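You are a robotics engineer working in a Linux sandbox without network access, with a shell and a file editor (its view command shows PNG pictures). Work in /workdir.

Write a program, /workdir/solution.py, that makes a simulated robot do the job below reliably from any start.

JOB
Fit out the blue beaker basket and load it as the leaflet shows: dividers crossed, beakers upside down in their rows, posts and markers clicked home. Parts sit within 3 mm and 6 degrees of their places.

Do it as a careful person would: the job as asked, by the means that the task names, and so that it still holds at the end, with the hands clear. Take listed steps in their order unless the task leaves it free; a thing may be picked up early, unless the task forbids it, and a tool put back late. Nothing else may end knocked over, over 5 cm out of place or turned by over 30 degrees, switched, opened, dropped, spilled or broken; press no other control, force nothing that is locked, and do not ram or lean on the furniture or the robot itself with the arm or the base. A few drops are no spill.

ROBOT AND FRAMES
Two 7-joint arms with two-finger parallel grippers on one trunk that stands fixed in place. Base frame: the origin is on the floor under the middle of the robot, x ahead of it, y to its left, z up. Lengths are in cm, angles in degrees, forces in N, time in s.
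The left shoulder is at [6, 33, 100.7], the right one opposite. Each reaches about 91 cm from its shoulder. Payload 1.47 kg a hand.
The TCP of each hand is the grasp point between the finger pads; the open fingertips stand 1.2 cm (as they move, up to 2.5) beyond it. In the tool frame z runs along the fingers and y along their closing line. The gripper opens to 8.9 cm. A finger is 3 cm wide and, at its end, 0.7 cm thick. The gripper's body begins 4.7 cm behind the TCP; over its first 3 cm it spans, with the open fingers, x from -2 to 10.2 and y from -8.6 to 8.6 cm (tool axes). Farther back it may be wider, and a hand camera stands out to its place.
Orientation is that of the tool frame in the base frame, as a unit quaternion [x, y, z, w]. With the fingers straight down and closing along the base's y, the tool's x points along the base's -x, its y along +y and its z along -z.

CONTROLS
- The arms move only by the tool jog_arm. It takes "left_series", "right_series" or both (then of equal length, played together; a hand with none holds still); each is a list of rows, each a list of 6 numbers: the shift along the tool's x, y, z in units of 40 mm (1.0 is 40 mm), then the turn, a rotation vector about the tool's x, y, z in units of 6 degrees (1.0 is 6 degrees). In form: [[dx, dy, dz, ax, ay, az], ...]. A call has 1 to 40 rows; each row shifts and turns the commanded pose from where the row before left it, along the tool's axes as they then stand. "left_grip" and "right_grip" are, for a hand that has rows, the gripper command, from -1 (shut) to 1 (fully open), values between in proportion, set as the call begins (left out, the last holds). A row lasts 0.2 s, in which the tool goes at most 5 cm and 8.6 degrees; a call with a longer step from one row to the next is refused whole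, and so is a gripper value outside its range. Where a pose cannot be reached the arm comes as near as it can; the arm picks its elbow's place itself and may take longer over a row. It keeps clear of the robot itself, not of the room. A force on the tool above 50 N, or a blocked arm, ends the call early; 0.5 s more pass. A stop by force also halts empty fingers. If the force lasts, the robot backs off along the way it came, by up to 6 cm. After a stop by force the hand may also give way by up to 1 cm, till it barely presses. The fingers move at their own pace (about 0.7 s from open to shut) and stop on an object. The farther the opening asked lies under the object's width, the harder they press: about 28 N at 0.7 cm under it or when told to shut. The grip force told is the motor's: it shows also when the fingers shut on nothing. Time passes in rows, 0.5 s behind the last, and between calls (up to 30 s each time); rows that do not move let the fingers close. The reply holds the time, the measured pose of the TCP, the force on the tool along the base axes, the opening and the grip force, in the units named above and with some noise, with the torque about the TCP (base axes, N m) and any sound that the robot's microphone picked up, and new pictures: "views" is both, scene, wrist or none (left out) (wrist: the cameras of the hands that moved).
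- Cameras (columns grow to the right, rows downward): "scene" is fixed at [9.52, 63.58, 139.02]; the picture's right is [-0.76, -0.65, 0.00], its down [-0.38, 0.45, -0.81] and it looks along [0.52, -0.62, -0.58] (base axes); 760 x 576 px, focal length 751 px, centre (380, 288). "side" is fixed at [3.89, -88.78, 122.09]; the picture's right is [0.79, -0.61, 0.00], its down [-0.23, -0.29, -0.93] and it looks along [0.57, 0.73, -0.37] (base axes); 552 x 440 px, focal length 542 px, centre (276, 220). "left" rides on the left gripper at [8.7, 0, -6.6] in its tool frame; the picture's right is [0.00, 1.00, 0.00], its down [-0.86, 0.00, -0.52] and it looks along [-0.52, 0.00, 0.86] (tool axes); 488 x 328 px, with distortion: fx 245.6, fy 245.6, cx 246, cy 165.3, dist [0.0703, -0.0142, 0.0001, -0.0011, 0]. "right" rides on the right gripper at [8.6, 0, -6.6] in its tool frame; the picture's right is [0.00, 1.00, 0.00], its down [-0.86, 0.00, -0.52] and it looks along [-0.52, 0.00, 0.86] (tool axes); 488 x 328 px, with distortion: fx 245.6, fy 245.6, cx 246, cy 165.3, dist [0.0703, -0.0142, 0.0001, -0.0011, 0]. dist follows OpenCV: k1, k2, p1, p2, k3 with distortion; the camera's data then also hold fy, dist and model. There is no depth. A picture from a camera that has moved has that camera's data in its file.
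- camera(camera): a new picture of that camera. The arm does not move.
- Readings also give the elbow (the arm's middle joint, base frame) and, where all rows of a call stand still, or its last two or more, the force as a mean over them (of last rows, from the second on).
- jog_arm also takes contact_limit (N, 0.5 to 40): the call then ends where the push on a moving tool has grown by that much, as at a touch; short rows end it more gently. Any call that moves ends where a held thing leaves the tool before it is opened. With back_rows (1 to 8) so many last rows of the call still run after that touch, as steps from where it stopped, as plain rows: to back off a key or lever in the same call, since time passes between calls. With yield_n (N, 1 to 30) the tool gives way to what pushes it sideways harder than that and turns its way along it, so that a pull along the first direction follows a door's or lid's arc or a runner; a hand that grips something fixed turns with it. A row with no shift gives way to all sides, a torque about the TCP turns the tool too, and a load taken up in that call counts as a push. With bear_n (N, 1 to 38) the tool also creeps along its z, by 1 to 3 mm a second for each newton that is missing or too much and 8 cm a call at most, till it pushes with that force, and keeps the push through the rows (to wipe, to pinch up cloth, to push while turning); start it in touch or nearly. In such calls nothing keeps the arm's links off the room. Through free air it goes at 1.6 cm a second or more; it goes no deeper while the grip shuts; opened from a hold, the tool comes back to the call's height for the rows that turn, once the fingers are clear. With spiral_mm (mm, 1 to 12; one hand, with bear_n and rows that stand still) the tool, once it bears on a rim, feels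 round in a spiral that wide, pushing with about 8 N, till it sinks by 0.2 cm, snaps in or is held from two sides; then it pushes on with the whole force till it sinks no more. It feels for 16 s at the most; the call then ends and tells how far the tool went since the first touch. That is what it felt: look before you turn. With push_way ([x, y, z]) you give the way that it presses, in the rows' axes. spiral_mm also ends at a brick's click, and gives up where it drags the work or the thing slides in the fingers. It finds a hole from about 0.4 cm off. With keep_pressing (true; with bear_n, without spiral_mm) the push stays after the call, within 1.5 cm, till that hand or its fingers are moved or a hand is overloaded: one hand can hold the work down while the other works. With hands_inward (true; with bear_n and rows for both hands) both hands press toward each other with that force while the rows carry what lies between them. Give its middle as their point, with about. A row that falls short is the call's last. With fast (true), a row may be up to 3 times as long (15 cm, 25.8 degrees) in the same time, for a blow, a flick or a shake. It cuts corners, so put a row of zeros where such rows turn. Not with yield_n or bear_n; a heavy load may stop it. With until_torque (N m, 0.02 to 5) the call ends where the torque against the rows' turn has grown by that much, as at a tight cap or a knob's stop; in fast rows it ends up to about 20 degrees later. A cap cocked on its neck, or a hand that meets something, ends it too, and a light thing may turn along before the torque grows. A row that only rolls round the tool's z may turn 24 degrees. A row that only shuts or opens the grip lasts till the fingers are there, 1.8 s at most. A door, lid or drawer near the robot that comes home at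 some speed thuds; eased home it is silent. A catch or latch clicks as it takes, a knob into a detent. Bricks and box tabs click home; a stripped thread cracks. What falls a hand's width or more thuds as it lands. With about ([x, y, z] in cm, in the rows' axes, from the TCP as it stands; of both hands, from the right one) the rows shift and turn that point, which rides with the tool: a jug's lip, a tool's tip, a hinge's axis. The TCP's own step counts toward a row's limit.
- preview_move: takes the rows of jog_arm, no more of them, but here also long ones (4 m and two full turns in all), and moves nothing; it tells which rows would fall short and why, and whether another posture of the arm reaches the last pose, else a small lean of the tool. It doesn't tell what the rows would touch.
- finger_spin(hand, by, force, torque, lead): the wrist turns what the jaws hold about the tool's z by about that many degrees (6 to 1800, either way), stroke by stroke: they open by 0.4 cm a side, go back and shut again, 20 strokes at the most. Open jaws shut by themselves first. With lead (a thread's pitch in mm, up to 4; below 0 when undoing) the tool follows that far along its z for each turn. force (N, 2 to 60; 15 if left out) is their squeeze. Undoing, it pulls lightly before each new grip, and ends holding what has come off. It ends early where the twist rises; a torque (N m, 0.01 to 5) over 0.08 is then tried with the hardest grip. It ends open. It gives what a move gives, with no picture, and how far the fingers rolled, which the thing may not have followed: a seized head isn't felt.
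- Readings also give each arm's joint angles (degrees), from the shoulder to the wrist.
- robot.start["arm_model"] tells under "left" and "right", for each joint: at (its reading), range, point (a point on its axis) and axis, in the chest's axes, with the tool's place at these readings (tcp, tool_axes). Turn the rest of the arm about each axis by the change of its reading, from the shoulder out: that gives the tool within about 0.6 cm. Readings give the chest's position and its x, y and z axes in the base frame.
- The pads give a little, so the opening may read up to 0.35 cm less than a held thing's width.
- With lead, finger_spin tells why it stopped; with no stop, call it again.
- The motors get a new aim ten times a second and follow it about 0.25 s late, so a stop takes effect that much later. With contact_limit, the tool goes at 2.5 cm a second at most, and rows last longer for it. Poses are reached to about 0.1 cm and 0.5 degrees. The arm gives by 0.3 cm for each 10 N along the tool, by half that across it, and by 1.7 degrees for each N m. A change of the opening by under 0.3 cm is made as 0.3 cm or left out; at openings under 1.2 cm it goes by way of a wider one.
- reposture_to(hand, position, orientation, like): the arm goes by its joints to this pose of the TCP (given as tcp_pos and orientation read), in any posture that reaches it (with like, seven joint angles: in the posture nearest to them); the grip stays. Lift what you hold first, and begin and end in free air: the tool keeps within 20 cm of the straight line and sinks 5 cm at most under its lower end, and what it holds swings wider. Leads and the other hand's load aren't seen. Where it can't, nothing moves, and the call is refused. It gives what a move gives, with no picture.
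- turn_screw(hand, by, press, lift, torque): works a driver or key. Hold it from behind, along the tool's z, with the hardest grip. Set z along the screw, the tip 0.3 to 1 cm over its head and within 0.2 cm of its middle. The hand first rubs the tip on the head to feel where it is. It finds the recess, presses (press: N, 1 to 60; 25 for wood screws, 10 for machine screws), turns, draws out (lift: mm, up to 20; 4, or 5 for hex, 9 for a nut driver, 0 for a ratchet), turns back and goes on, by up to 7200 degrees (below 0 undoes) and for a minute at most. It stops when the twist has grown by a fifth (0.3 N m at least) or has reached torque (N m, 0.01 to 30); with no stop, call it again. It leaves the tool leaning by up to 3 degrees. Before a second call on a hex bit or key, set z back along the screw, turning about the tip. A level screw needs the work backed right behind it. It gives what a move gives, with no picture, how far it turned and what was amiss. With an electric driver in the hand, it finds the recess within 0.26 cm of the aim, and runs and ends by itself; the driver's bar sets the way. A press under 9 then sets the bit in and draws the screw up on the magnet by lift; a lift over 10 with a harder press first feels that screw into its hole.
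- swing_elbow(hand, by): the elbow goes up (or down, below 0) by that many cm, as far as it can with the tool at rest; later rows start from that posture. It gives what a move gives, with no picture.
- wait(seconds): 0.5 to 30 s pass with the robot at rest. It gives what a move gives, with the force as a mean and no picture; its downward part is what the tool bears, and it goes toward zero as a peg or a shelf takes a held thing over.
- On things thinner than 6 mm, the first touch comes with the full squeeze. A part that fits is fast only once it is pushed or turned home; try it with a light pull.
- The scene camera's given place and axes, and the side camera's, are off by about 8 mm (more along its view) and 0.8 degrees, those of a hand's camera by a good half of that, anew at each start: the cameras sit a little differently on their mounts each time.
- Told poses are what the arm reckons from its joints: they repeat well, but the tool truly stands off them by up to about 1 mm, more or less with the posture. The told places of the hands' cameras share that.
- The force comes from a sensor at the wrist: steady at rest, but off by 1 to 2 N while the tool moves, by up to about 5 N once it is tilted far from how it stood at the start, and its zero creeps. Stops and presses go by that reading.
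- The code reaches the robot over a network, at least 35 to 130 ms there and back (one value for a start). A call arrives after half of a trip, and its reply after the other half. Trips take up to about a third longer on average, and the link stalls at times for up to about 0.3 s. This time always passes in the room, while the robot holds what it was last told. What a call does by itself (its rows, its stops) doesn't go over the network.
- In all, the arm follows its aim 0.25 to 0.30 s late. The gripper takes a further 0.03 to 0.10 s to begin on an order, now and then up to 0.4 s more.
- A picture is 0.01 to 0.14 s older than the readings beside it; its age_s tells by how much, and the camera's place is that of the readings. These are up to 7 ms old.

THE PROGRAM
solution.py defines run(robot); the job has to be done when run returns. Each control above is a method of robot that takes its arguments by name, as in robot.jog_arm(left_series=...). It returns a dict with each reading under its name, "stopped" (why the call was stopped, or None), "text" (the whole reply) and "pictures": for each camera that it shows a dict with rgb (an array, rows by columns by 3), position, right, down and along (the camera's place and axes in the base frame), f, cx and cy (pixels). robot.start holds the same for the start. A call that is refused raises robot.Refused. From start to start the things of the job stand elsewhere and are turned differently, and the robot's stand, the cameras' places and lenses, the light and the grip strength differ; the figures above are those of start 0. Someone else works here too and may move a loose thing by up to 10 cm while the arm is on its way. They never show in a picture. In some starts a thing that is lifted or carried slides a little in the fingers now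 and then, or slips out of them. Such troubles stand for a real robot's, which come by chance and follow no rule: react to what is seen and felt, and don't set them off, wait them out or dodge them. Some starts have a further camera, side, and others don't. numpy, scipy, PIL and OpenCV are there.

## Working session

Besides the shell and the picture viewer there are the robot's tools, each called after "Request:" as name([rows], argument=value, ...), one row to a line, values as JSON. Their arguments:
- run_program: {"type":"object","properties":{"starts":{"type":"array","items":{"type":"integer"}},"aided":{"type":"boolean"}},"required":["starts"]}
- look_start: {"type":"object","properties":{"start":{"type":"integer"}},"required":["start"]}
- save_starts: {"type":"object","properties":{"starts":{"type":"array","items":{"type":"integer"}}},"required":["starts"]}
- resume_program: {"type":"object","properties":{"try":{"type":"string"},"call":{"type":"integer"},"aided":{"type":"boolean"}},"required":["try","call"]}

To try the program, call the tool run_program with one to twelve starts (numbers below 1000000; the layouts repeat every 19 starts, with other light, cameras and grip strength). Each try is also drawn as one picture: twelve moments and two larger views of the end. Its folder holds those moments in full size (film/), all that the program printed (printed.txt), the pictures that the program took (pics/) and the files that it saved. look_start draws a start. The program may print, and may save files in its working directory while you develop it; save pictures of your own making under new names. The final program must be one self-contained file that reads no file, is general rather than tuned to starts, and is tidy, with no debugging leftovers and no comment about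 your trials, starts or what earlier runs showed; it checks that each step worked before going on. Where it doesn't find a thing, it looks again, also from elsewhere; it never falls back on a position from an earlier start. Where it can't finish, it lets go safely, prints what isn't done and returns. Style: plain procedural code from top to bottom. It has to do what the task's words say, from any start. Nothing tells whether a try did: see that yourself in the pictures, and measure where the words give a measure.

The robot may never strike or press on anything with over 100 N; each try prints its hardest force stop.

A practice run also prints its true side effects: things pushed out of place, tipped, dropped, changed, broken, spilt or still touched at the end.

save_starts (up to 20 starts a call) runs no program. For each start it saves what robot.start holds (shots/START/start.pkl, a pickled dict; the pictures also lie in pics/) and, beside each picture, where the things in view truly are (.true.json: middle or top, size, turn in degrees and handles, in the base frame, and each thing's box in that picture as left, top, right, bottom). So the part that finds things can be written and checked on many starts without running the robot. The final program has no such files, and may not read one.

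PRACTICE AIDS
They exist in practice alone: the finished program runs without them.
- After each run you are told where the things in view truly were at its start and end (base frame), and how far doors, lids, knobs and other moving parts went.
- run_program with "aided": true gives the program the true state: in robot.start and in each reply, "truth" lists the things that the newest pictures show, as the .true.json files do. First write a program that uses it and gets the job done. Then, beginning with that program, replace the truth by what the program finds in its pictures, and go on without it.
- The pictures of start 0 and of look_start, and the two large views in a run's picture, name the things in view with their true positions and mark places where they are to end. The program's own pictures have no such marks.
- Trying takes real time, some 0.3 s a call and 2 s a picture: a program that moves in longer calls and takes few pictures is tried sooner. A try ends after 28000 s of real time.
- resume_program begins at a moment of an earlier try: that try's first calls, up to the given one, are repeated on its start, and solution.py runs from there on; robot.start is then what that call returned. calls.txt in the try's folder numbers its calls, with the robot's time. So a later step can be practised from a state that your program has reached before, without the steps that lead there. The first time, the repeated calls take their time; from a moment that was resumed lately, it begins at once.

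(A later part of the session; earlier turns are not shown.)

Request:
run_program(starts=[187,188,189,190,191,192,193,194,195,196,197,203])

```text
start 187: the program ran to its end; ended at 811 s after 524 calls; force stops 0; side effects: none; picture: runs/046_start187/film.png
truly, at the start (base frame, cm): beaker basket middle [51.8, -10.0, 76.2], turned -90.0 degrees; yellow divider middle [48.6, -47.2, 77.3], turned -107.0 degrees; white divider middle [44.8, -46.0, 77.3], turned -107.0 degrees; yellow divider middle [41.0, -44.8, 77.3], turned -107.0 degrees; white divider middle [37.2, -43.7, 77.3], turned -107.0 degrees; red beaker middle [57.6, 19.5, 79.2], turned 90.0 degrees; red beaker middle [48.4, 28.0, 79.2], turned 90.0 degrees; red beaker middle [66.8, 11.0, 79.2], turned 90.0 degrees; white beaker middle [48.4, 11.0, 78.7], turned 90.0 degrees; white beaker middle [66.8, 28.0, 78.7], turned 90.0 degrees; white beaker middle [57.6, 28.0, 78.7], turned 90.0 degrees; steel beaker middle [66.8, 19.5, 78.2], turned 90.0 degrees; steel beaker middle [57.6, 11.0, 78.2], turned 90.0 degrees; steel beaker middle [48.4, 19.5, 78.2], turned 90.0 degrees; stacking post middle [37.7, 29.5, 79.1], turned 90.0 degrees; stacking post middle [37.7, 25.3, 79.1], turned 90.0 degrees
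truly, at the end (base frame, cm): beaker basket middle [51.7, -10.1, 76.2], turned -89.0 degrees; yellow divider middle [51.9, -6.1, 77.2], turned 1.0 degrees; white divider middle [48.0, -10.2, 77.2], turned -89.0 degrees; yellow divider middle [52.1, -14.1, 77.2], turned 1.0 degrees; white divider middle [56.0, -10.1, 77.2], turned -89.0 degrees; red beaker middle [60.0, -10.1, 79.3], turned 71.0 degrees; red beaker middle [60.0, -2.0, 79.3], turned 60.0 degrees; red beaker middle [60.2, -18.1, 79.3], turned 72.0 degrees; white beaker middle [52.2, -18.2, 78.8], turned 61.0 degrees; white beaker middle [51.8, -2.1, 78.8], turned 61.0 degrees; white beaker middle [52.1, -10.0, 78.8], turned 51.0 degrees; steel beaker middle [43.8, -2.3, 78.3], turned 61.0 degrees; steel beaker middle [44.1, -18.3, 78.3], turned 61.0 degrees; steel beaker middle [43.9, -10.2, 78.3], turned 71.0 degrees; stacking post middle [38.7, 2.8, 80.5], turned 50.0 degrees; stacking post middle [39.0, -23.5, 80.5], turned 40.0 degrees
The basket is fitted out and loaded.

start 188: the program ran to its end; ended at 955 s after 576 calls; force stops 0; side effects: none; picture: runs/046_start188/film.png
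truly, at the start (base frame, cm): beaker basket middle [61.8, -5.0, 76.2], turned -90.0 degrees; yellow divider middle [59.2, -40.9, 77.3], turned -90.0 degrees; white divider middle [55.2, -40.9, 77.3], turned -90.0 degrees; yellow divider middle [51.2, -40.9, 77.3], turned -90.0 degrees; white divider middle [47.2, -40.9, 77.3], turned -90.0 degrees; red beaker middle [66.6, 23.8, 79.2], turned 92.0 degrees; red beaker middle [57.1, 32.0, 79.2], turned 92.0 degrees; red beaker middle [76.0, 15.7, 79.2], turned 92.0 degrees; white beaker middle [57.7, 15.0, 78.7], turned 92.0 degrees; white beaker middle [75.5, 32.7, 78.7], turned 92.0 degrees; white beaker middle [66.3, 32.3, 78.7], turned 92.0 degrees; steel beaker middle [75.8, 24.2, 78.2], turned 92.0 degrees; steel beaker middle [66.9, 15.4, 78.2], turned 92.0 degrees; steel beaker middle [57.4, 23.5, 78.2], turned 92.0 degrees; stacking post middle [47.7, 34.5, 79.1], turned 90.0 degrees; stacking post middle [47.7, 30.3, 79.1], turned 90.0 degrees
truly, at the end (base frame, cm): beaker basket middle [61.6, -5.2, 76.2], turned -89.0 degrees; yellow divider middle [62.1, -9.2, 77.2], turned 1.0 degrees; white divider middle [66.0, -5.2, 77.2], turned -89.0 degrees; yellow divider middle [62.0, -1.3, 77.2], turned 1.0 degrees; white divider middle [58.0, -5.3, 77.2], turned -89.0 degrees; red beaker middle [70.0, -5.0, 79.3], turned 72.0 degrees; red beaker middle [70.0, 3.1, 79.3], turned 63.0 degrees; red beaker middle [70.1, -13.0, 79.3], turned 74.0 degrees; white beaker middle [62.1, -13.2, 78.8], turned 73.0 degrees; white beaker middle [62.0, 2.9, 78.8], turned 63.0 degrees; white beaker middle [62.0, -5.2, 78.8], turned 62.0 degrees; steel beaker middle [53.8, 2.7, 78.3], turned 73.0 degrees; steel beaker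 middle [54.1, -13.3, 78.3], turned 63.0 degrees; steel beaker middle [54.0, -5.3, 78.3], turned 63.0 degrees; stacking post middle [48.6, 7.7, 80.5], turned 60.0 degrees; stacking post middle [49.0, -18.6, 80.5], turned 40.0 degrees
The basket is fitted out and loaded.

start 189: the program ran to its end; ended at 851 s after 552 calls; force stops 0; side effects: none; picture: runs/046_start189/film.png
truly, at the start (base frame, cm): beaker basket middle [40.8, -4.2, 76.2], turned -90.0 degrees; yellow divider middle [40.8, -39.5, 77.3], turned -84.0 degrees; white divider middle [36.8, -39.9, 77.3], turned -84.0 degrees; yellow divider middle [32.8, -40.3, 77.3], turned -84.0 degrees; white divider middle [28.8, -40.7, 77.3], turned -84.0 degrees; red beaker middle [49.5, 24.4, 79.2], turned 90.0 degrees; red beaker middle [40.3, 32.9, 79.2], turned 90.0 degrees; red beaker middle [58.7, 15.9, 79.2], turned 90.0 degrees; white beaker middle [40.3, 15.9, 78.7], turned 90.0 degrees; white beaker middle [58.7, 32.9, 78.7], turned 90.0 degrees; white beaker middle [49.5, 32.9, 78.7], turned 90.0 degrees; steel beaker middle [58.7, 24.4, 78.2], turned 90.0 degrees; steel beaker middle [49.5, 15.9, 78.2], turned 90.0 degrees; steel beaker middle [40.3, 24.4, 78.2], turned 90.0 degrees; stacking post middle [27.7, 34.5, 79.1], turned 90.0 degrees; stacking post middle [27.7, 30.3, 79.1], turned 90.0 degrees
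truly, at the end (base frame, cm): beaker basket middle [40.7, -4.8, 76.2], turned -89.0 degrees; yellow divider middle [41.1, -8.8, 77.2], turned 0.0 degrees; white divider middle [45.0, -4.8, 77.2], turned -89.0 degrees; yellow divider middle [40.9, -0.9, 77.2], turned 1.0 degrees; white divider middle [37.0, -4.9, 77.2], turned -89.0 degrees; red beaker middle [49.0, -12.6, 79.3], turned 52.0 degrees; red beaker middle [49.0, -4.6, 79.3], turned 51.0 degrees; red beaker middle [48.9, 3.2, 79.3], turned 91.0 degrees; white beaker middle [41.1, -12.9, 78.8], turned 61.0 degrees; white beaker middle [41.0, 3.3, 78.8], turned -19.0 degrees; white beaker middle [41.0, -4.8, 78.8], turned 41.0 degrees; steel beaker middle [32.8, 3.2, 78.3], turned 50.0 degrees; steel beaker middle [33.1, -12.9, 78.3], turned 70.0 degrees; steel beaker middle [33.1, -4.9, 78.3], turned 50.0 degrees; stacking post middle [54.3, -17.8, 80.5], turned 111.0 degrees; stacking post middle [27.7, 8.2, 80.5], turned 51.0 degrees
The basket is fitted out and loaded.

start 190: the program ran to its end; ended at 999 s after 630 calls; force stops 0; side effects: none; picture: runs/046_start190/film.png
truly, at the start (base frame, cm): beaker basket middle [61.8, -5.0, 76.2], turned -90.0 degrees; yellow divider middle [57.8, -38.5, 77.3], turned -85.0 degrees; white divider middle [53.9, -38.9, 77.3], turned -85.0 degrees; yellow divider middle [49.9, -39.2, 77.3], turned -85.0 degrees; white divider middle [45.9, -39.6, 77.3], turned -85.0 degrees; red beaker middle [66.9, 24.0, 79.2], turned 90.0 degrees; red beaker middle [57.7, 32.5, 79.2], turned 90.0 degrees; red beaker middle [76.0, 15.4, 79.2], turned 90.0 degrees; white beaker middle [57.6, 15.5, 78.7], turned 90.0 degrees; white beaker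 middle [76.1, 32.4, 78.7], turned 90.0 degrees; white beaker middle [66.9, 32.5, 78.7], turned 90.0 degrees; steel beaker middle [76.1, 23.9, 78.2], turned 90.0 degrees; steel beaker middle [66.8, 15.5, 78.2], turned 90.0 degrees; steel beaker middle [57.7, 24.0, 78.2], turned 90.0 degrees; stacking post middle [47.5, 35.2, 79.1], turned 85.0 degrees; stacking post middle [47.1, 31.0, 79.1], turned 85.0 degrees
truly, at the end (base frame, cm): beaker basket middle [61.6, -5.0, 76.2], turned -90.0 degrees; yellow divider middle [62.0, -9.1, 77.2], turned 0.0 degrees; white divider middle [66.0, -5.1, 77.2], turned -90.0 degrees; yellow divider middle [62.0, -1.0, 77.2], turned 0.0 degrees; white divider middle [58.0, -5.1, 77.2], turned -90.0 degrees; red beaker middle [70.0, -5.0, 79.3], turned 70.0 degrees; red beaker middle [69.9, 2.9, 79.3], turned 61.0 degrees; red beaker middle [70.0, -12.9, 79.3], turned 70.0 degrees; white beaker middle [62.0, -13.1, 78.8], turned 71.0 degrees; white beaker middle [61.9, 3.1, 78.8], turned 60.0 degrees; white beaker middle [61.9, -5.1, 78.8], turned 60.0 degrees; steel beaker middle [53.9, 3.0, 78.3], turned 60.0 degrees; steel beaker middle [53.9, -13.1, 78.3], turned 60.0 degrees; steel beaker middle [54.0, -5.1, 78.3], turned 60.0 degrees; stacking post middle [75.1, 8.2, 80.5], turned 96.0 degrees; stacking post middle [48.8, 8.1, 80.5], turned 56.0 degrees
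white divider: lost
The basket is fitted out and loaded.

start 191: the program ran to its end; ended at 866 s after 565 calls; force stops 0; side effects: none; picture: runs/046_start191/film.png
truly, at the start (base frame, cm): beaker basket middle [56.8, 0.0, 76.2], turned -90.0 degrees; yellow divider middle [52.8, -33.5, 77.3], turned -75.0 degrees; white divider middle [48.9, -34.5, 77.3], turned -75.0 degrees; yellow divider middle [45.1, -35.5, 77.3], turned -75.0 degrees; white divider middle [41.2, -36.6, 77.3], turned -75.0 degrees; red beaker middle [61.6, 28.9, 79.2], turned 88.0 degrees; red beaker middle [52.6, 37.6, 79.2], turned 88.0 degrees; red beaker middle [70.5, 20.1, 79.2], turned 88.0 degrees; white beaker middle [52.1, 20.6, 78.7], turned 88.0 degrees; white beaker middle [71.0, 37.1, 78.7], turned 88.0 degrees; white beaker middle [61.8, 37.4, 78.7], turned 88.0 degrees; steel beaker middle [70.8, 28.6, 78.2], turned 88.0 degrees; steel beaker middle [61.3, 20.4, 78.2], turned 88.0 degrees; steel beaker middle [52.4, 29.1, 78.2], turned 88.0 degrees; stacking post middle [42.7, 39.5, 79.1], turned 90.0 degrees; stacking post middle [42.7, 35.3, 79.1], turned 90.0 degrees
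truly, at the end (base frame, cm): beaker basket middle [56.6, 0.0, 76.2], turned -90.0 degrees; yellow divider middle [56.9, -4.0, 77.2], turned 0.0 degrees; white divider middle [60.9, 0.0, 77.2], turned -90.0 degrees; yellow divider middle [57.0, 4.0, 77.2], turned 0.0 degrees; white divider middle [52.9, 0.0, 77.2], turned -90.0 degrees; red beaker middle [64.9, 0.1, 79.3], turned 70.0 degrees; red beaker middle [65.1, 8.2, 79.3], turned 58.0 degrees; red beaker middle [65.0, -7.9, 79.3], turned 75.0 degrees; white beaker middle [56.9, -8.0, 78.8], turned 69.0 degrees; white beaker middle [56.9, 8.2, 78.8], turned 59.0 degrees; white beaker middle [56.9, 0.1, 78.8], turned 49.0 degrees; steel beaker middle [48.8, 8.1, 78.3], turned 59.0 degrees; steel beaker middle [48.9, -8.0, 78.3], turned 59.0 degrees; steel beaker middle [48.9, 0.1, 78.3], turned 59.0 degrees; stacking post middle [43.7, 13.1, 80.5], turned 51.0 degrees; stacking post middle [43.8, -13.2, 80.5], turned 40.0 degrees
The basket is fitted out and loaded.

start 192: the program ran to its end; ended at 874 s after 549 calls; force stops 0; side effects: none; picture: runs/046_start192/film.png
truly, at the start (base frame, cm): beaker basket middle [56.8, 5.0, 76.2], turned -90.0 degrees; yellow divider middle [56.2, -31.9, 77.3], turned -90.0 degrees; white divider middle [52.2, -31.9, 77.3], turned -90.0 degrees; yellow divider middle [48.2, -31.9, 77.3], turned -90.0 degrees; white divider middle [44.2, -31.9, 77.3], turned -90.0 degrees; red beaker middle [62.6, 34.5, 79.2], turned 90.0 degrees; red beaker middle [53.4, 43.0, 79.2], turned 90.0 degrees; red beaker middle [71.8, 26.0, 79.2], turned 90.0 degrees; white beaker middle [53.4, 26.0, 78.7], turned 90.0 degrees; white beaker middle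 [71.8, 43.0, 78.7], turned 90.0 degrees; white beaker middle [62.6, 43.0, 78.7], turned 90.0 degrees; steel beaker middle [71.8, 34.5, 78.2], turned 90.0 degrees; steel beaker middle [62.6, 26.0, 78.2], turned 90.0 degrees; steel beaker middle [53.4, 34.5, 78.2], turned 90.0 degrees; stacking post middle [44.0, 45.0, 79.1], turned 91.0 degrees; stacking post middle [44.1, 40.8, 79.1], turned 91.0 degrees
truly, at the end (base frame, cm): beaker basket middle [57.2, 5.0, 76.2], turned -89.0 degrees; yellow divider middle [57.6, 1.0, 77.2], turned 1.0 degrees; white divider middle [53.5, 5.0, 77.2], turned -89.0 degrees; yellow divider middle [57.5, 9.0, 77.2], turned 1.0 degrees; white divider middle [61.5, 5.1, 77.2], turned -89.0 degrees; red beaker middle [65.5, 5.2, 79.3], turned 61.0 degrees; red beaker middle [65.4, 13.3, 79.3], turned 60.0 degrees; red beaker middle [65.7, -2.9, 79.3], turned 62.0 degrees; white beaker middle [57.5, -3.1, 78.8], turned 62.0 degrees; white beaker middle [57.3, 13.1, 78.8], turned 61.0 degrees; white beaker middle [57.4, 5.1, 78.8], turned 50.0 degrees; steel beaker middle [49.3, 13.0, 78.3], turned 70.0 degrees; steel beaker middle [49.4, -3.3, 78.3], turned 60.0 degrees; steel beaker middle [49.5, 5.0, 78.3], turned 52.0 degrees; stacking post middle [70.8, -8.0, 80.5], turned 62.0 degrees; stacking post middle [44.2, 18.0, 80.5], turned 62.0 degrees
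The basket is fitted out and loaded.

start 193: the program ran to its end; ended at 898 s after 566 calls; force stops 0; side effects: none; picture: runs/046_start193/film.png
truly, at the start (base frame, cm): beaker basket middle [51.8, 5.0, 76.2], turned -90.0 degrees; yellow divider middle [47.3, -25.1, 77.3], turned -81.0 degrees; white divider middle [43.4, -25.7, 77.3], turned -81.0 degrees; yellow divider middle [39.4, -26.3, 77.3], turned -81.0 degrees; white divider middle [35.5, -27.0, 77.3], turned -81.0 degrees; red beaker middle [57.6, 34.5, 79.2], turned 90.0 degrees; red beaker middle [48.4, 43.0, 79.2], turned 90.0 degrees; red beaker middle [66.8, 26.0, 79.2], turned 90.0 degrees; white beaker middle [48.4, 26.0, 78.7], turned 90.0 degrees; white beaker middle [66.8, 43.0, 78.7], turned 90.0 degrees; white beaker middle [57.6, 43.0, 78.7], turned 90.0 degrees; steel beaker middle [66.8, 34.5, 78.2], turned 90.0 degrees; steel beaker middle [57.6, 26.0, 78.2], turned 90.0 degrees; steel beaker middle [48.4, 34.5, 78.2], turned 90.0 degrees; stacking post middle [39.0, 44.6, 79.1], turned 87.0 degrees; stacking post middle [38.8, 40.4, 79.1], turned 87.0 degrees
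truly, at the end (base frame, cm): beaker basket middle [51.8, 5.0, 76.2], turned -90.0 degrees; yellow divider middle [52.1, 1.0, 77.2], turned 0.0 degrees; white divider middle [56.1, 5.0, 77.2], turned -90.0 degrees; yellow divider middle [52.2, 9.0, 77.2], turned 0.0 degrees; white divider middle [48.1, 5.0, 77.2], turned -90.0 degrees; red beaker middle [60.2, 13.1, 79.3], turned 70.0 degrees; red beaker middle [60.1, -3.1, 79.3], turned 45.0 degrees; red beaker middle [60.1, 5.0, 79.3], turned 70.0 degrees; white beaker middle [52.1, -3.0, 78.8], turned 60.0 degrees; white beaker middle [52.1, 13.1, 78.8], turned 60.0 degrees; white beaker middle [52.1, 5.0, 78.8], turned 53.0 degrees; steel beaker middle [44.1, 13.1, 78.3], turned 55.0 degrees; steel beaker middle [44.1, -3.1, 78.3], turned 50.0 degrees; steel beaker middle [44.0, 5.0, 78.3], turned 50.0 degrees; stacking post middle [65.3, -8.1, 80.5], turned 67.0 degrees; stacking post middle [38.9, 18.1, 80.5], turned 48.0 degrees
red beaker: not where it was seen
The basket is fitted out and loaded.

start 194: the program ran to its end; ended at 923 s after 583 calls; force stops 0; side effects: none; picture: runs/046_start194/film.png
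truly, at the start (base frame, cm): beaker basket middle [51.8, 5.0, 76.2], turned -90.0 degrees; yellow divider middle [47.1, -26.9, 77.3], turned -89.0 degrees; white divider middle [43.1, -26.9, 77.3], turned -89.0 degrees; yellow divider middle [39.1, -27.0, 77.3], turned -89.0 degrees; white divider middle [35.1, -27.0, 77.3], turned -89.0 degrees; red beaker middle [57.1, 34.2, 79.2], turned 92.0 degrees; red beaker middle [47.5, 42.3, 79.2], turned 92.0 degrees; red beaker middle [66.6, 26.1, 79.2], turned 92.0 degrees; white beaker middle [48.3, 25.3, 78.7], turned 92.0 degrees; white beaker middle [65.9, 43.1, 78.7], turned 92.0 degrees; white beaker middle [56.7, 42.7, 78.7], turned 92.0 degrees; steel beaker middle [66.3, 34.6, 78.2], turned 92.0 degrees; steel beaker middle [57.4, 25.7, 78.2], turned 92.0 degrees; steel beaker middle [47.9, 33.8, 78.2], turned 92.0 degrees; stacking post middle [37.7, 44.5, 79.1], turned 90.0 degrees; stacking post middle [37.7, 40.3, 79.1], turned 90.0 degrees
truly, at the end (base frame, cm): beaker basket middle [51.5, 5.0, 76.2], turned -89.0 degrees; yellow divider middle [51.8, 1.0, 77.2], turned 1.0 degrees; white divider middle [55.8, 5.0, 77.2], turned -89.0 degrees; yellow divider middle [51.7, 9.0, 77.2], turned 1.0 degrees; white divider middle [47.8, 4.9, 77.2], turned -89.0 degrees; red beaker middle [59.9, -3.0, 79.3], turned 53.0 degrees; red beaker middle [59.9, 5.1, 79.3], turned 53.0 degrees; red beaker middle [59.7, 13.2, 79.3], turned 84.0 degrees; white beaker middle [52.0, -3.2, 78.8], turned 9.0 degrees; white beaker middle [51.6, 13.1, 78.8], turned 63.0 degrees; white beaker middle [51.7, 5.0, 78.8], turned 53.0 degrees; steel beaker middle [43.7, 13.0, 78.3], turned 63.0 degrees; steel beaker middle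 [43.8, -3.1, 78.3], turned 53.0 degrees; steel beaker middle [43.6, 4.9, 78.3], turned 53.0 degrees; stacking post middle [65.1, -8.0, 80.5], turned 61.0 degrees; stacking post middle [38.5, 18.0, 80.5], turned 51.0 degrees
white beaker: lost
The basket is fitted out and loaded.

start 195: the program ran to its end; ended at 935 s after 628 calls; force stops 0; side effects: none; picture: runs/046_start195/film.png
truly, at the start (base frame, cm): beaker basket middle [55.3, -9.6, 76.2], turned -89.0 degrees; yellow divider middle [53.7, -44.1, 77.3], turned -75.0 degrees; white divider middle [49.8, -45.1, 77.3], turned -75.0 degrees; yellow divider middle [46.0, -46.1, 77.3], turned -75.0 degrees; white divider middle [42.1, -47.1, 77.3], turned -75.0 degrees; red beaker middle [62.7, 19.3, 79.2], turned 90.0 degrees; red beaker middle [53.5, 27.8, 79.2], turned 90.0 degrees; red beaker middle [72.0, 10.9, 79.2], turned 90.0 degrees; white beaker middle [53.6, 10.8, 78.7], turned 90.0 degrees; white beaker middle [71.9, 27.9, 78.7], turned 90.0 degrees; white beaker middle [62.7, 27.8, 78.7], turned 90.0 degrees; steel beaker middle [71.9, 19.4, 78.2], turned 90.0 degrees; steel beaker middle [62.8, 10.8, 78.2], turned 90.0 degrees; steel beaker middle [53.5, 19.3, 78.2], turned 90.0 degrees; stacking post middle [43.5, 29.5, 79.1], turned 88.0 degrees; stacking post middle [43.3, 25.3, 79.1], turned 88.0 degrees
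truly, at the end (base frame, cm): beaker basket middle [55.0, -9.5, 76.2], turned -88.0 degrees; yellow divider middle [55.5, -13.4, 77.2], turned 2.0 degrees; white divider middle [59.3, -9.3, 77.2], turned -88.0 degrees; yellow divider middle [55.2, -5.4, 77.2], turned 2.0 degrees; white divider middle [51.4, -9.6, 77.2], turned -88.0 degrees; red beaker middle [63.7, -17.2, 79.3], turned 63.0 degrees; red beaker middle [63.2, -1.2, 79.3], turned 63.0 degrees; red beaker middle [63.4, -9.1, 79.3], turned 73.0 degrees; white beaker middle [55.5, -17.4, 78.8], turned 64.0 degrees; white beaker middle [55.2, -1.5, 78.8], turned 63.0 degrees; white beaker middle [55.4, -9.4, 78.8], turned 53.0 degrees; steel beaker middle [47.1, -1.6, 78.3], turned 62.0 degrees; steel beaker middle [47.6, -17.8, 78.3], turned 62.0 degrees; steel beaker middle [47.3, -9.6, 78.3], turned 63.0 degrees; stacking post middle [41.8, 3.3, 80.5], turned 50.0 degrees; stacking post middle [42.6, -23.0, 80.5], turned 39.0 degrees
The basket is fitted out and loaded.

start 196: the program ran to its end; ended at 832 s after 529 calls; force stops 0; side effects: none; picture: runs/046_start196/film.png
truly, at the start (base frame, cm): beaker basket middle [53.0, 0.9, 76.2], turned -90.0 degrees; yellow divider middle [50.2, -36.7, 77.3], turned -86.0 degrees; white divider middle [46.2, -37.0, 77.3], turned -86.0 degrees; yellow divider middle [42.2, -37.3, 77.3], turned -86.0 degrees; white divider middle [38.2, -37.6, 77.3], turned -86.0 degrees; red beaker middle [57.6, 29.5, 79.2], turned 90.0 degrees; red beaker middle [48.4, 38.0, 79.2], turned 90.0 degrees; red beaker middle [66.8, 21.0, 79.2], turned 90.0 degrees; white beaker middle [48.4, 21.0, 78.7], turned 90.0 degrees; white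 beaker middle [66.8, 38.0, 78.7], turned 90.0 degrees; white beaker middle [57.6, 38.0, 78.7], turned 90.0 degrees; steel beaker middle [66.8, 29.5, 78.2], turned 90.0 degrees; steel beaker middle [57.6, 21.0, 78.2], turned 90.0 degrees; steel beaker middle [48.4, 29.5, 78.2], turned 90.0 degrees; stacking post middle [38.3, 40.6, 79.1], turned 85.0 degrees; stacking post middle [38.0, 36.4, 79.1], turned 85.0 degrees
truly, at the end (base frame, cm): beaker basket middle [52.9, 1.1, 76.2], turned -90.0 degrees; yellow divider middle [53.2, -2.9, 77.2], turned 0.0 degrees; white divider middle [57.2, 1.1, 77.2], turned -90.0 degrees; yellow divider middle [53.3, 5.1, 77.2], turned 0.0 degrees; white divider middle [49.2, 1.1, 77.2], turned -90.0 degrees; red beaker middle [61.3, -6.9, 79.3], turned 60.0 degrees; red beaker middle [61.3, 1.1, 79.3], turned 50.0 degrees; red beaker middle [61.3, 9.2, 79.3], turned 80.0 degrees; white beaker middle [53.2, -7.0, 78.8], turned 70.0 degrees; white beaker middle [53.3, 9.1, 78.8], turned 60.0 degrees; white beaker middle [53.3, 1.1, 78.8], turned 50.0 degrees; steel beaker middle [45.1, 9.2, 78.3], turned 71.0 degrees; steel beaker middle [45.2, -6.9, 78.3], turned 54.0 degrees; steel beaker middle [45.2, 1.1, 78.3], turned 64.0 degrees; stacking post middle [40.1, 14.2, 80.5], turned 45.0 degrees; stacking post middle [40.1, -12.1, 80.5], turned 24.0 degrees
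The basket is fitted out and loaded.

start 197: the program ran to its end; ended at 863 s after 542 calls; force stops 0; side effects: none; picture: runs/046_start197/film.png
truly, at the start (base frame, cm): beaker basket middle [61.8, 5.0, 76.2], turned -90.0 degrees; yellow divider middle [59.0, -31.0, 77.3], turned -89.0 degrees; white divider middle [55.0, -31.1, 77.3], turned -89.0 degrees; yellow divider middle [51.0, -31.2, 77.3], turned -89.0 degrees; white divider middle [47.0, -31.3, 77.3], turned -89.0 degrees; red beaker middle [68.4, 34.9, 79.2], turned 91.0 degrees; red beaker middle [59.1, 43.3, 79.2], turned 91.0 degrees; red beaker middle [77.6, 26.5, 79.2], turned 91.0 degrees; white beaker middle [59.2, 26.3, 78.7], turned 91.0 degrees; white beaker middle [77.5, 43.5, 78.7], turned 91.0 degrees; white beaker middle [68.3, 43.4, 78.7], turned 91.0 degrees; steel beaker middle [77.6, 35.0, 78.2], turned 91.0 degrees; steel beaker middle [68.4, 26.4, 78.2], turned 91.0 degrees; steel beaker middle [59.2, 34.8, 78.2], turned 91.0 degrees; stacking post middle [48.8, 43.6, 79.1], turned 89.0 degrees; stacking post middle [48.8, 39.4, 79.1], turned 89.0 degrees
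truly, at the end (base frame, cm): beaker basket middle [61.7, 4.9, 76.2], turned -90.0 degrees; yellow divider middle [62.1, 0.8, 77.2], turned 0.0 degrees; white divider middle [66.0, 4.9, 77.2], turned -90.0 degrees; yellow divider middle [61.9, 8.9, 77.2], turned 0.0 degrees; white divider middle [58.0, 4.8, 77.2], turned -90.0 degrees; red beaker middle [70.1, 5.0, 79.3], turned 60.0 degrees; red beaker middle [69.9, 12.9, 79.3], turned 60.0 degrees; red beaker middle [70.0, -3.0, 79.3], turned 71.0 degrees; white beaker middle [62.0, -3.2, 78.8], turned 61.0 degrees; white beaker middle [61.9, 13.0, 78.8], turned 70.0 degrees; white beaker middle [62.1, 4.9, 78.8], turned 51.0 degrees; steel beaker middle [54.0, 12.9, 78.3], turned 69.0 degrees; steel beaker middle [54.0, -3.1, 78.3], turned 61.0 degrees; steel beaker middle [53.9, 4.8, 78.3], turned 61.0 degrees; stacking post middle [75.2, -8.2, 80.5], turned 97.0 degrees; stacking post middle [48.8, 17.9, 80.5], turned 59.0 degrees
The basket is fitted out and loaded.

start 203: the program ran to its end; ended at 925 s after 569 calls; force stops 0; side effects: none; picture: runs/046_start203/film.png
truly, at the start (base frame, cm): beaker basket middle [51.8, 10.0, 76.2], turned -90.0 degrees; yellow divider middle [50.1, -24.7, 77.3], turned -96.0 degrees; white divider middle [46.1, -24.3, 77.3], turned -96.0 degrees; yellow divider middle [42.2, -23.9, 77.3], turned -96.0 degrees; white divider middle [38.2, -23.6, 77.3], turned -96.0 degrees; red beaker middle [57.6, 39.5, 79.2], turned 90.0 degrees; red beaker middle [48.4, 48.0, 79.2], turned 90.0 degrees; red beaker middle [66.8, 31.0, 79.2], turned 90.0 degrees; white beaker middle [48.4, 31.0, 78.7], turned 90.0 degrees; white beaker middle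 [66.8, 48.0, 78.7], turned 90.0 degrees; white beaker middle [57.6, 48.0, 78.7], turned 90.0 degrees; steel beaker middle [66.8, 39.5, 78.2], turned 90.0 degrees; steel beaker middle [57.6, 31.0, 78.2], turned 90.0 degrees; steel beaker middle [48.4, 39.5, 78.2], turned 90.0 degrees; stacking post middle [35.3, 50.3, 79.1], turned 99.0 degrees; stacking post middle [36.0, 46.1, 79.1], turned 99.0 degrees
truly, at the end (base frame, cm): beaker basket middle [51.7, 10.0, 76.2], turned -89.0 degrees; yellow divider middle [52.0, 6.0, 77.2], turned 1.0 degrees; white divider middle [48.0, 10.0, 77.2], turned -90.0 degrees; yellow divider middle [52.0, 14.0, 77.2], turned 0.0 degrees; white divider middle [56.0, 10.0, 77.2], turned -89.0 degrees; red beaker middle [60.2, 2.1, 79.3], turned 51.0 degrees; red beaker middle [60.0, 10.2, 79.3], turned 51.0 degrees; red beaker middle [60.0, 18.2, 79.3], turned 70.0 degrees; white beaker middle [52.0, 2.0, 78.8], turned 60.0 degrees; white beaker middle [51.9, 18.1, 78.8], turned 61.0 degrees; white beaker middle [52.0, 10.0, 78.8], turned 50.0 degrees; steel beaker middle [43.9, 18.0, 78.3], turned 60.0 degrees; steel beaker middle [44.0, 2.0, 78.3], turned 50.0 degrees; steel beaker middle [43.9, 10.0, 78.3], turned 50.0 degrees; stacking post middle [38.7, 23.1, 80.5], turned 49.0 degrees; stacking post middle [39.0, -3.2, 80.5], turned 29.0 degrees
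red beaker: not where it was seen
The basket is fitted out and loaded.
```

```bash
cd /workdir; cat dev/chk.py; head -c 900 /tmp/e035.txt; echo; cat dev/ends.py dev/ends3.py
```

```text
import sys, re, numpy as np
from scipy.optimize import least_squares
# each line: start | basket x y yaw | 4 dividers (Y/W x y yaw) | 9 beakers (r,w,s) x y | posts x y
def rot(a): a=np.radians(a); return np.array([[np.cos(a),-np.sin(a)],[np.sin(a),np.cos(a)]])
for line in open(sys.argv[1]):
    if not line.strip(): continue
    s,b,d,k,p=[x.split() for x in line.split('|')]
    b=np.array(b,float); k=np.array(k,float).reshape(9,2); p=np.array(p,float).reshape(-1,2)
    D=[(d[i],np.array(d[i+1:i+3],float),float(d[i+3])) for i in range(0,16,4)]
    x0=np.r_[b[:2]+rot(b[2]+90)@[.35,0],b[2]+90]
    loc=lambda x,q:(q-x[:2])@rot(x[2])
    pairs=[(np.array([-.35,0]),b[:2],1)]+[(np.sign(loc(x0,q))*13.15,q,1) for q in p]
    goal=lambda c,q:np.array([0,4*np.sign(q[1])]) if c=='Y' else np.array([4*np.sign(q[0]),0])
    pairs+=[(goal(c,loc(x0,q)),q,.5) for c,q,_ in D]
    x=least_squares(lambda x:np.concatenate([w*(loc(x,q)-a) for a,q,w in pairs]+[[(x[2]-x0[2])*.1]]),x0).x
    K=loc(x,k); rows=np.repeat([8.05,0,-8.05],3); cols=np.round(K[:,1]/8.05)
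    assert all(sorted(cols[i:i+3])==[-1,0,1] for i in (0,3,6))
    ek=np.linalg.norm(K-np.c_[rows,cols*8.05],axis=1)
    ed=[np.linalg.norm(loc(x,q)-goal(c,loc(x,q))) for c,q,_ in D]
    ea=[abs((a-x[2]-(0 if c=='Y' else 90)+90)%180-90) for c,q,a in D]
    ep=[np.linalg.norm(loc(x,q)-np.sign(loc(x,q))*13.15) for q in p]
    print(s[0],'beakers max %.1f mm, dividers %.1f mm %.1f deg, posts %.1f mm'%(10*ek.max(),10*max(ed),max(ea),10*max(ep)))
163|66.9 -0.2 -91|Y 67.2 -4.1 -1 W 71.3 -0.2 -91 Y 67.3 3.8 -1 W 63.3 -0.1 -91|75.3 -8.3 75.3 -0.3 75.4 7.8 67.3 7.8 67.3 -0.1 67.0 -8.2 59.4 7.9 59.2 -8.1 59.2 -0.1|80.2 -13.5 54.2 13.1
164|62.2 -5.1 -90|Y 62.5 -9.1 0 W 66.5 -5.1 -90 Y 62.6 -1.1 0 W 58.5 -5.1 -90|70.5 -13.2 70.5 -5.1 70.6 2.9 62.5 -13.1 62.5 2.9 62.5 -5.1 54.5 3.0 54.3 -13.1 54.5 -5.0|49.4 8.1 49.3 -18.2
165|51.9 9.7 -90|Y 52.2 5.7 0 W 48.2 9.6 -90 Y 52.2 13.7 0 W 56.2 9.7 -90|60.3 1.7 60.2 9.6 60.1 17.8 52.2 1.6 52.1 17.7 52.1 9.6 44.1 17.7 44.2 1.6 44.2 9.7|65.4 -3.4 39.0 22.7
166|56.8 -0.3 -90|Y 57.1 -4.3 1 W 53.1 -0.3 -90 Y 57.1 3.7 0 W 61.1 -0.3 -90|65.3 -0.2 65.0 7.8 65.2 -8.2 57.1 -8.3 57.0 7.7 57.1 -0.4 49.0 7.8 49.1 -8.4 49.0 -0.4|43.8 12.7 44.1 -13.6
167|51.5 4.9 -89|Y 51.8 1.0 1 W 47.8 4.9 -89 Y 51.7 8.9 1 W 55.8 5.0 -89|60.1 -2.9 59.9 5.2 59.6 13.2 51.9 -3.1 51.6 13.1 51.7 5.0 43.7 12.9 43.8 -3.2 43.7 5.0|65
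import sys,glob,cv2,numpy as np
# last front views (left camera overview) of each run of a batch
ims=[]
for d in sorted(glob.glob('/workdir/runs/%s_*'%sys.argv[1])):
    fs=sorted(glob.glob(d+'/pics/*left*.png'))
    e=cv2.imread(fs[-2])[::-1,::-1]; e=cv2.resize(e,None,fx=1.3,fy=1.3,interpolation=cv2.INTER_CUBIC)
    e=np.clip(255*(e/255.)**.75,0,255).astype(np.uint8)
    cv2.putText(e,d.split('_')[-1],(5,20),0,.7,(0,255,255),2); ims.append(e)
c=3
while len(ims)%c: ims.append(np.zeros_like(ims[0]))
cv2.imwrite('/workdir/v/a.png',np.vstack([np.hstack(ims[k:k+c]) for k in range(0,len(ims),c)]))
import sys,glob,cv2,numpy as np
ims=[]
for d in sorted(sum([glob.glob('/workdir/runs/%s_*'%b) for b in sys.argv[2:]],[])):
    fs=sorted(glob.glob(d+'/pics/*.png'))
    e=cv2.imread(fs[int(sys.argv[1])])[::-1,::-1]
    e=np.clip(255*(e/255.)**.7,0,255).astype(np.uint8)
    cv2.putText(e,d.split('_')[-1],(5,20),0,.6,(0,255,255),2); ims.append(e)
c=4
while len(ims)%c: ims.append(np.zeros_like(ims[0]))
cv2.imwrite('/workdir/v/c.png',np.vstack([np.hstack(ims[k:k+c]) for k in range(0,len(ims),c)]))
```

```bash
cd /workdir; cat > /tmp/e046.txt <<'E'
187|51.7 -10.1 -89|Y 51.9 -6.1 1 W 48.0 -10.2 -89 Y 52.1 -14.1 1 W 56.0 -10.1 -89|60.0 -10.1 60.0 -2.0 60.2 -18.1 52.2 -18.2 51.8 -2.1 52.1 -10.0 43.8 -2.3 44.1 -18.3 43.9 -10.2|38.7 2.8 39.0 -23.5
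188|61.6 -5.2 -89|Y 62.1 -9.2 1 W 66.0 -5.2 -89 Y 62.0 -1.3 1 W 58.0 -5.3 -89|70.0 -5.0 70.0 3.1 70.1 -13.0 62.1 -13.2 62.0 2.9 62.0 -5.2 53.8 2.7 54.1 -13.3 54.0 -5.3|48.6 7.7 49.0 -18.6
189|40.7 -4.8 -89|Y 41.1 -8.8 0 W 45.0 -4.8 -89 Y 40.9 -0.9 1 W 37.0 -4.9 -89|49.0 -12.6 49.0 -4.6 48.9 3.2 41.1 -12.9 41.0 3.3 41.0 -4.8 32.8 3.2 33.1 -12.9 33.1 -4.9|54.3 -17.8 27.7 8.2
190|61.6 -5.0 -90|Y 62.0 -9.1 0 W 66.0 -5.1 -90 Y 62.0 -1.0 0 W 58.0 -5.1 -90|70.0 -5.0 69.9 2.9 70.0 -12.9 62.0 -13.1 61.9 3.1 61.9 -5.1 53.9 3.0 53.9 -13.1 54.0 -5.1|75.1 8.2 48.8 8.1
191|56.6 0.0 -90|Y 56.9 -4.0 0 W 60.9 0.0 -90 Y 57.0 4.0 0 W 52.9 0.0 -90|64.9 0.1 65.1 8.2 65.0 -7.9 56.9 -8.0 56.9 8.2 56.9 0.1 48.8 8.1 48.9 -8.0 48.9 0.1|43.7 13.1 43.8 -13.2
192|57.2 5.0 -89|Y 57.6 1.0 1 W 53.5 5.0 -89 Y 57.5 9.0 1 W 61.5 5.1 -89|65.5 5.2 65.4 13.3 65.7 -2.9 57.5 -3.1 57.3 13.1 57.4 5.1 49.3 13.0 49.4 -3.3 49.5 5.0|70.8 -8.0 44.2 18.0
193|51.8 5.0 -90|Y 52.1 1.0 0 W 56.1 5.0 -90 Y 52.2 9.0 0 W 48.1 5.0 -90|60.2 13.1 60.1 -3.1 60.1 5.0 52.1 -3.0 52.1 13.1 52.1 5.0 44.1 13.1 44.1 -3.1 44.0 5.0|65.3 -8.1 38.9 18.1
194|51.5 5.0 -89|Y 51.8 1.0 1 W 55.8 5.0 -89 Y 51.7 9.0 1 W 47.8 4.9 -89|59.9 -3.0 59.9 5.1 59.7 13.2 52.0 -3.2 51.6 13.1 51.7 5.0 43.7 13.0 43.8 -3.1 43.6 4.9|65.1 -8.0 38.5 18.0
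195|55.0 -9.5 -88|Y 55.5 -13.4 2 W 59.3 -9.3 -88 Y 55.2 -5.4 2 W 51.4 -9.6 -88|63.7 -17.2 63.2 -1.2 63.4 -9.1 55.5 -17.4 55.2 -1.5 55.4 -9.4 47.1 -1.6 47.6 -17.8 47.3 -9.6|41.8 3.3 42.6 -23.0
196|52.9 1.1 -90|Y 53.2 -2.9 0 W 57.2 1.1 -90 Y 53.3 5.1 0 W 49.2 1.1 -90|61.3 -6.9 61.3 1.1 61.3 9.2 53.2 -7.0 53.3 9.1 53.3 1.1 45.1 9.2 45.2 -6.9 45.2 1.1|40.1 14.2 40.1 -12.1
197|61.7 4.9 -90|Y 62.1 0.8 0 W 66.0 4.9 -90 Y 61.9 8.9 0 W 58.0 4.8 -90|70.1 5.0 69.9 12.9 70.0 -3.0 62.0 -3.2 61.9 13.0 62.1 4.9 54.0 12.9 54.0 -3.1 53.9 4.8|75.2 -8.2 48.8 17.9
203|51.7 10.0 -89|Y 52.0 6.0 1 W 48.0 10.0 -90 Y 52.0 14.0 0 W 56.0 10.0 -89|60.2 2.1 60.0 10.2 60.0 18.2 52.0 2.0 51.9 18.1 52.0 10.0 43.9 18.0 44.0 2.0 43.9 10.0|38.7 23.1 39.0 -3.2
E
python dev/chk.py /tmp/e046.txt; python dev/ends.py 046; python dev/ends3.py -1 046
```

```text
187 beakers max 1.6 mm, dividers 0.7 mm 0.2 deg, posts 0.6 mm
188 beakers max 1.9 mm, dividers 1.2 mm 0.1 deg, posts 0.3 mm
189 beakers max 2.3 mm, dividers 1.1 mm 0.7 deg, posts 0.2 mm
190 beakers max 1.9 mm, dividers 0.9 mm 0.2 deg, posts 0.3 mm
191 beakers max 2.0 mm, dividers 0.9 mm 0.2 deg, posts 0.3 mm
192 beakers max 2.3 mm, dividers 0.5 mm 0.3 deg, posts 0.2 mm
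193 beakers max 1.2 mm, dividers 0.9 mm 0.2 deg, posts 0.2 mm
194 beakers max 1.8 mm, dividers 0.6 mm 0.3 deg, posts 0.1 mm
195 beakers max 1.4 mm, dividers 0.6 mm 0.2 deg, posts 0.1 mm
196 beakers max 1.1 mm, dividers 0.6 mm 0.1 deg, posts 0.3 mm
197 beakers max 1.8 mm, dividers 1.0 mm 0.3 deg, posts 0.4 mm
203 beakers max 1.1 mm, dividers 0.7 mm 0.5 deg, posts 0.5 mm
```

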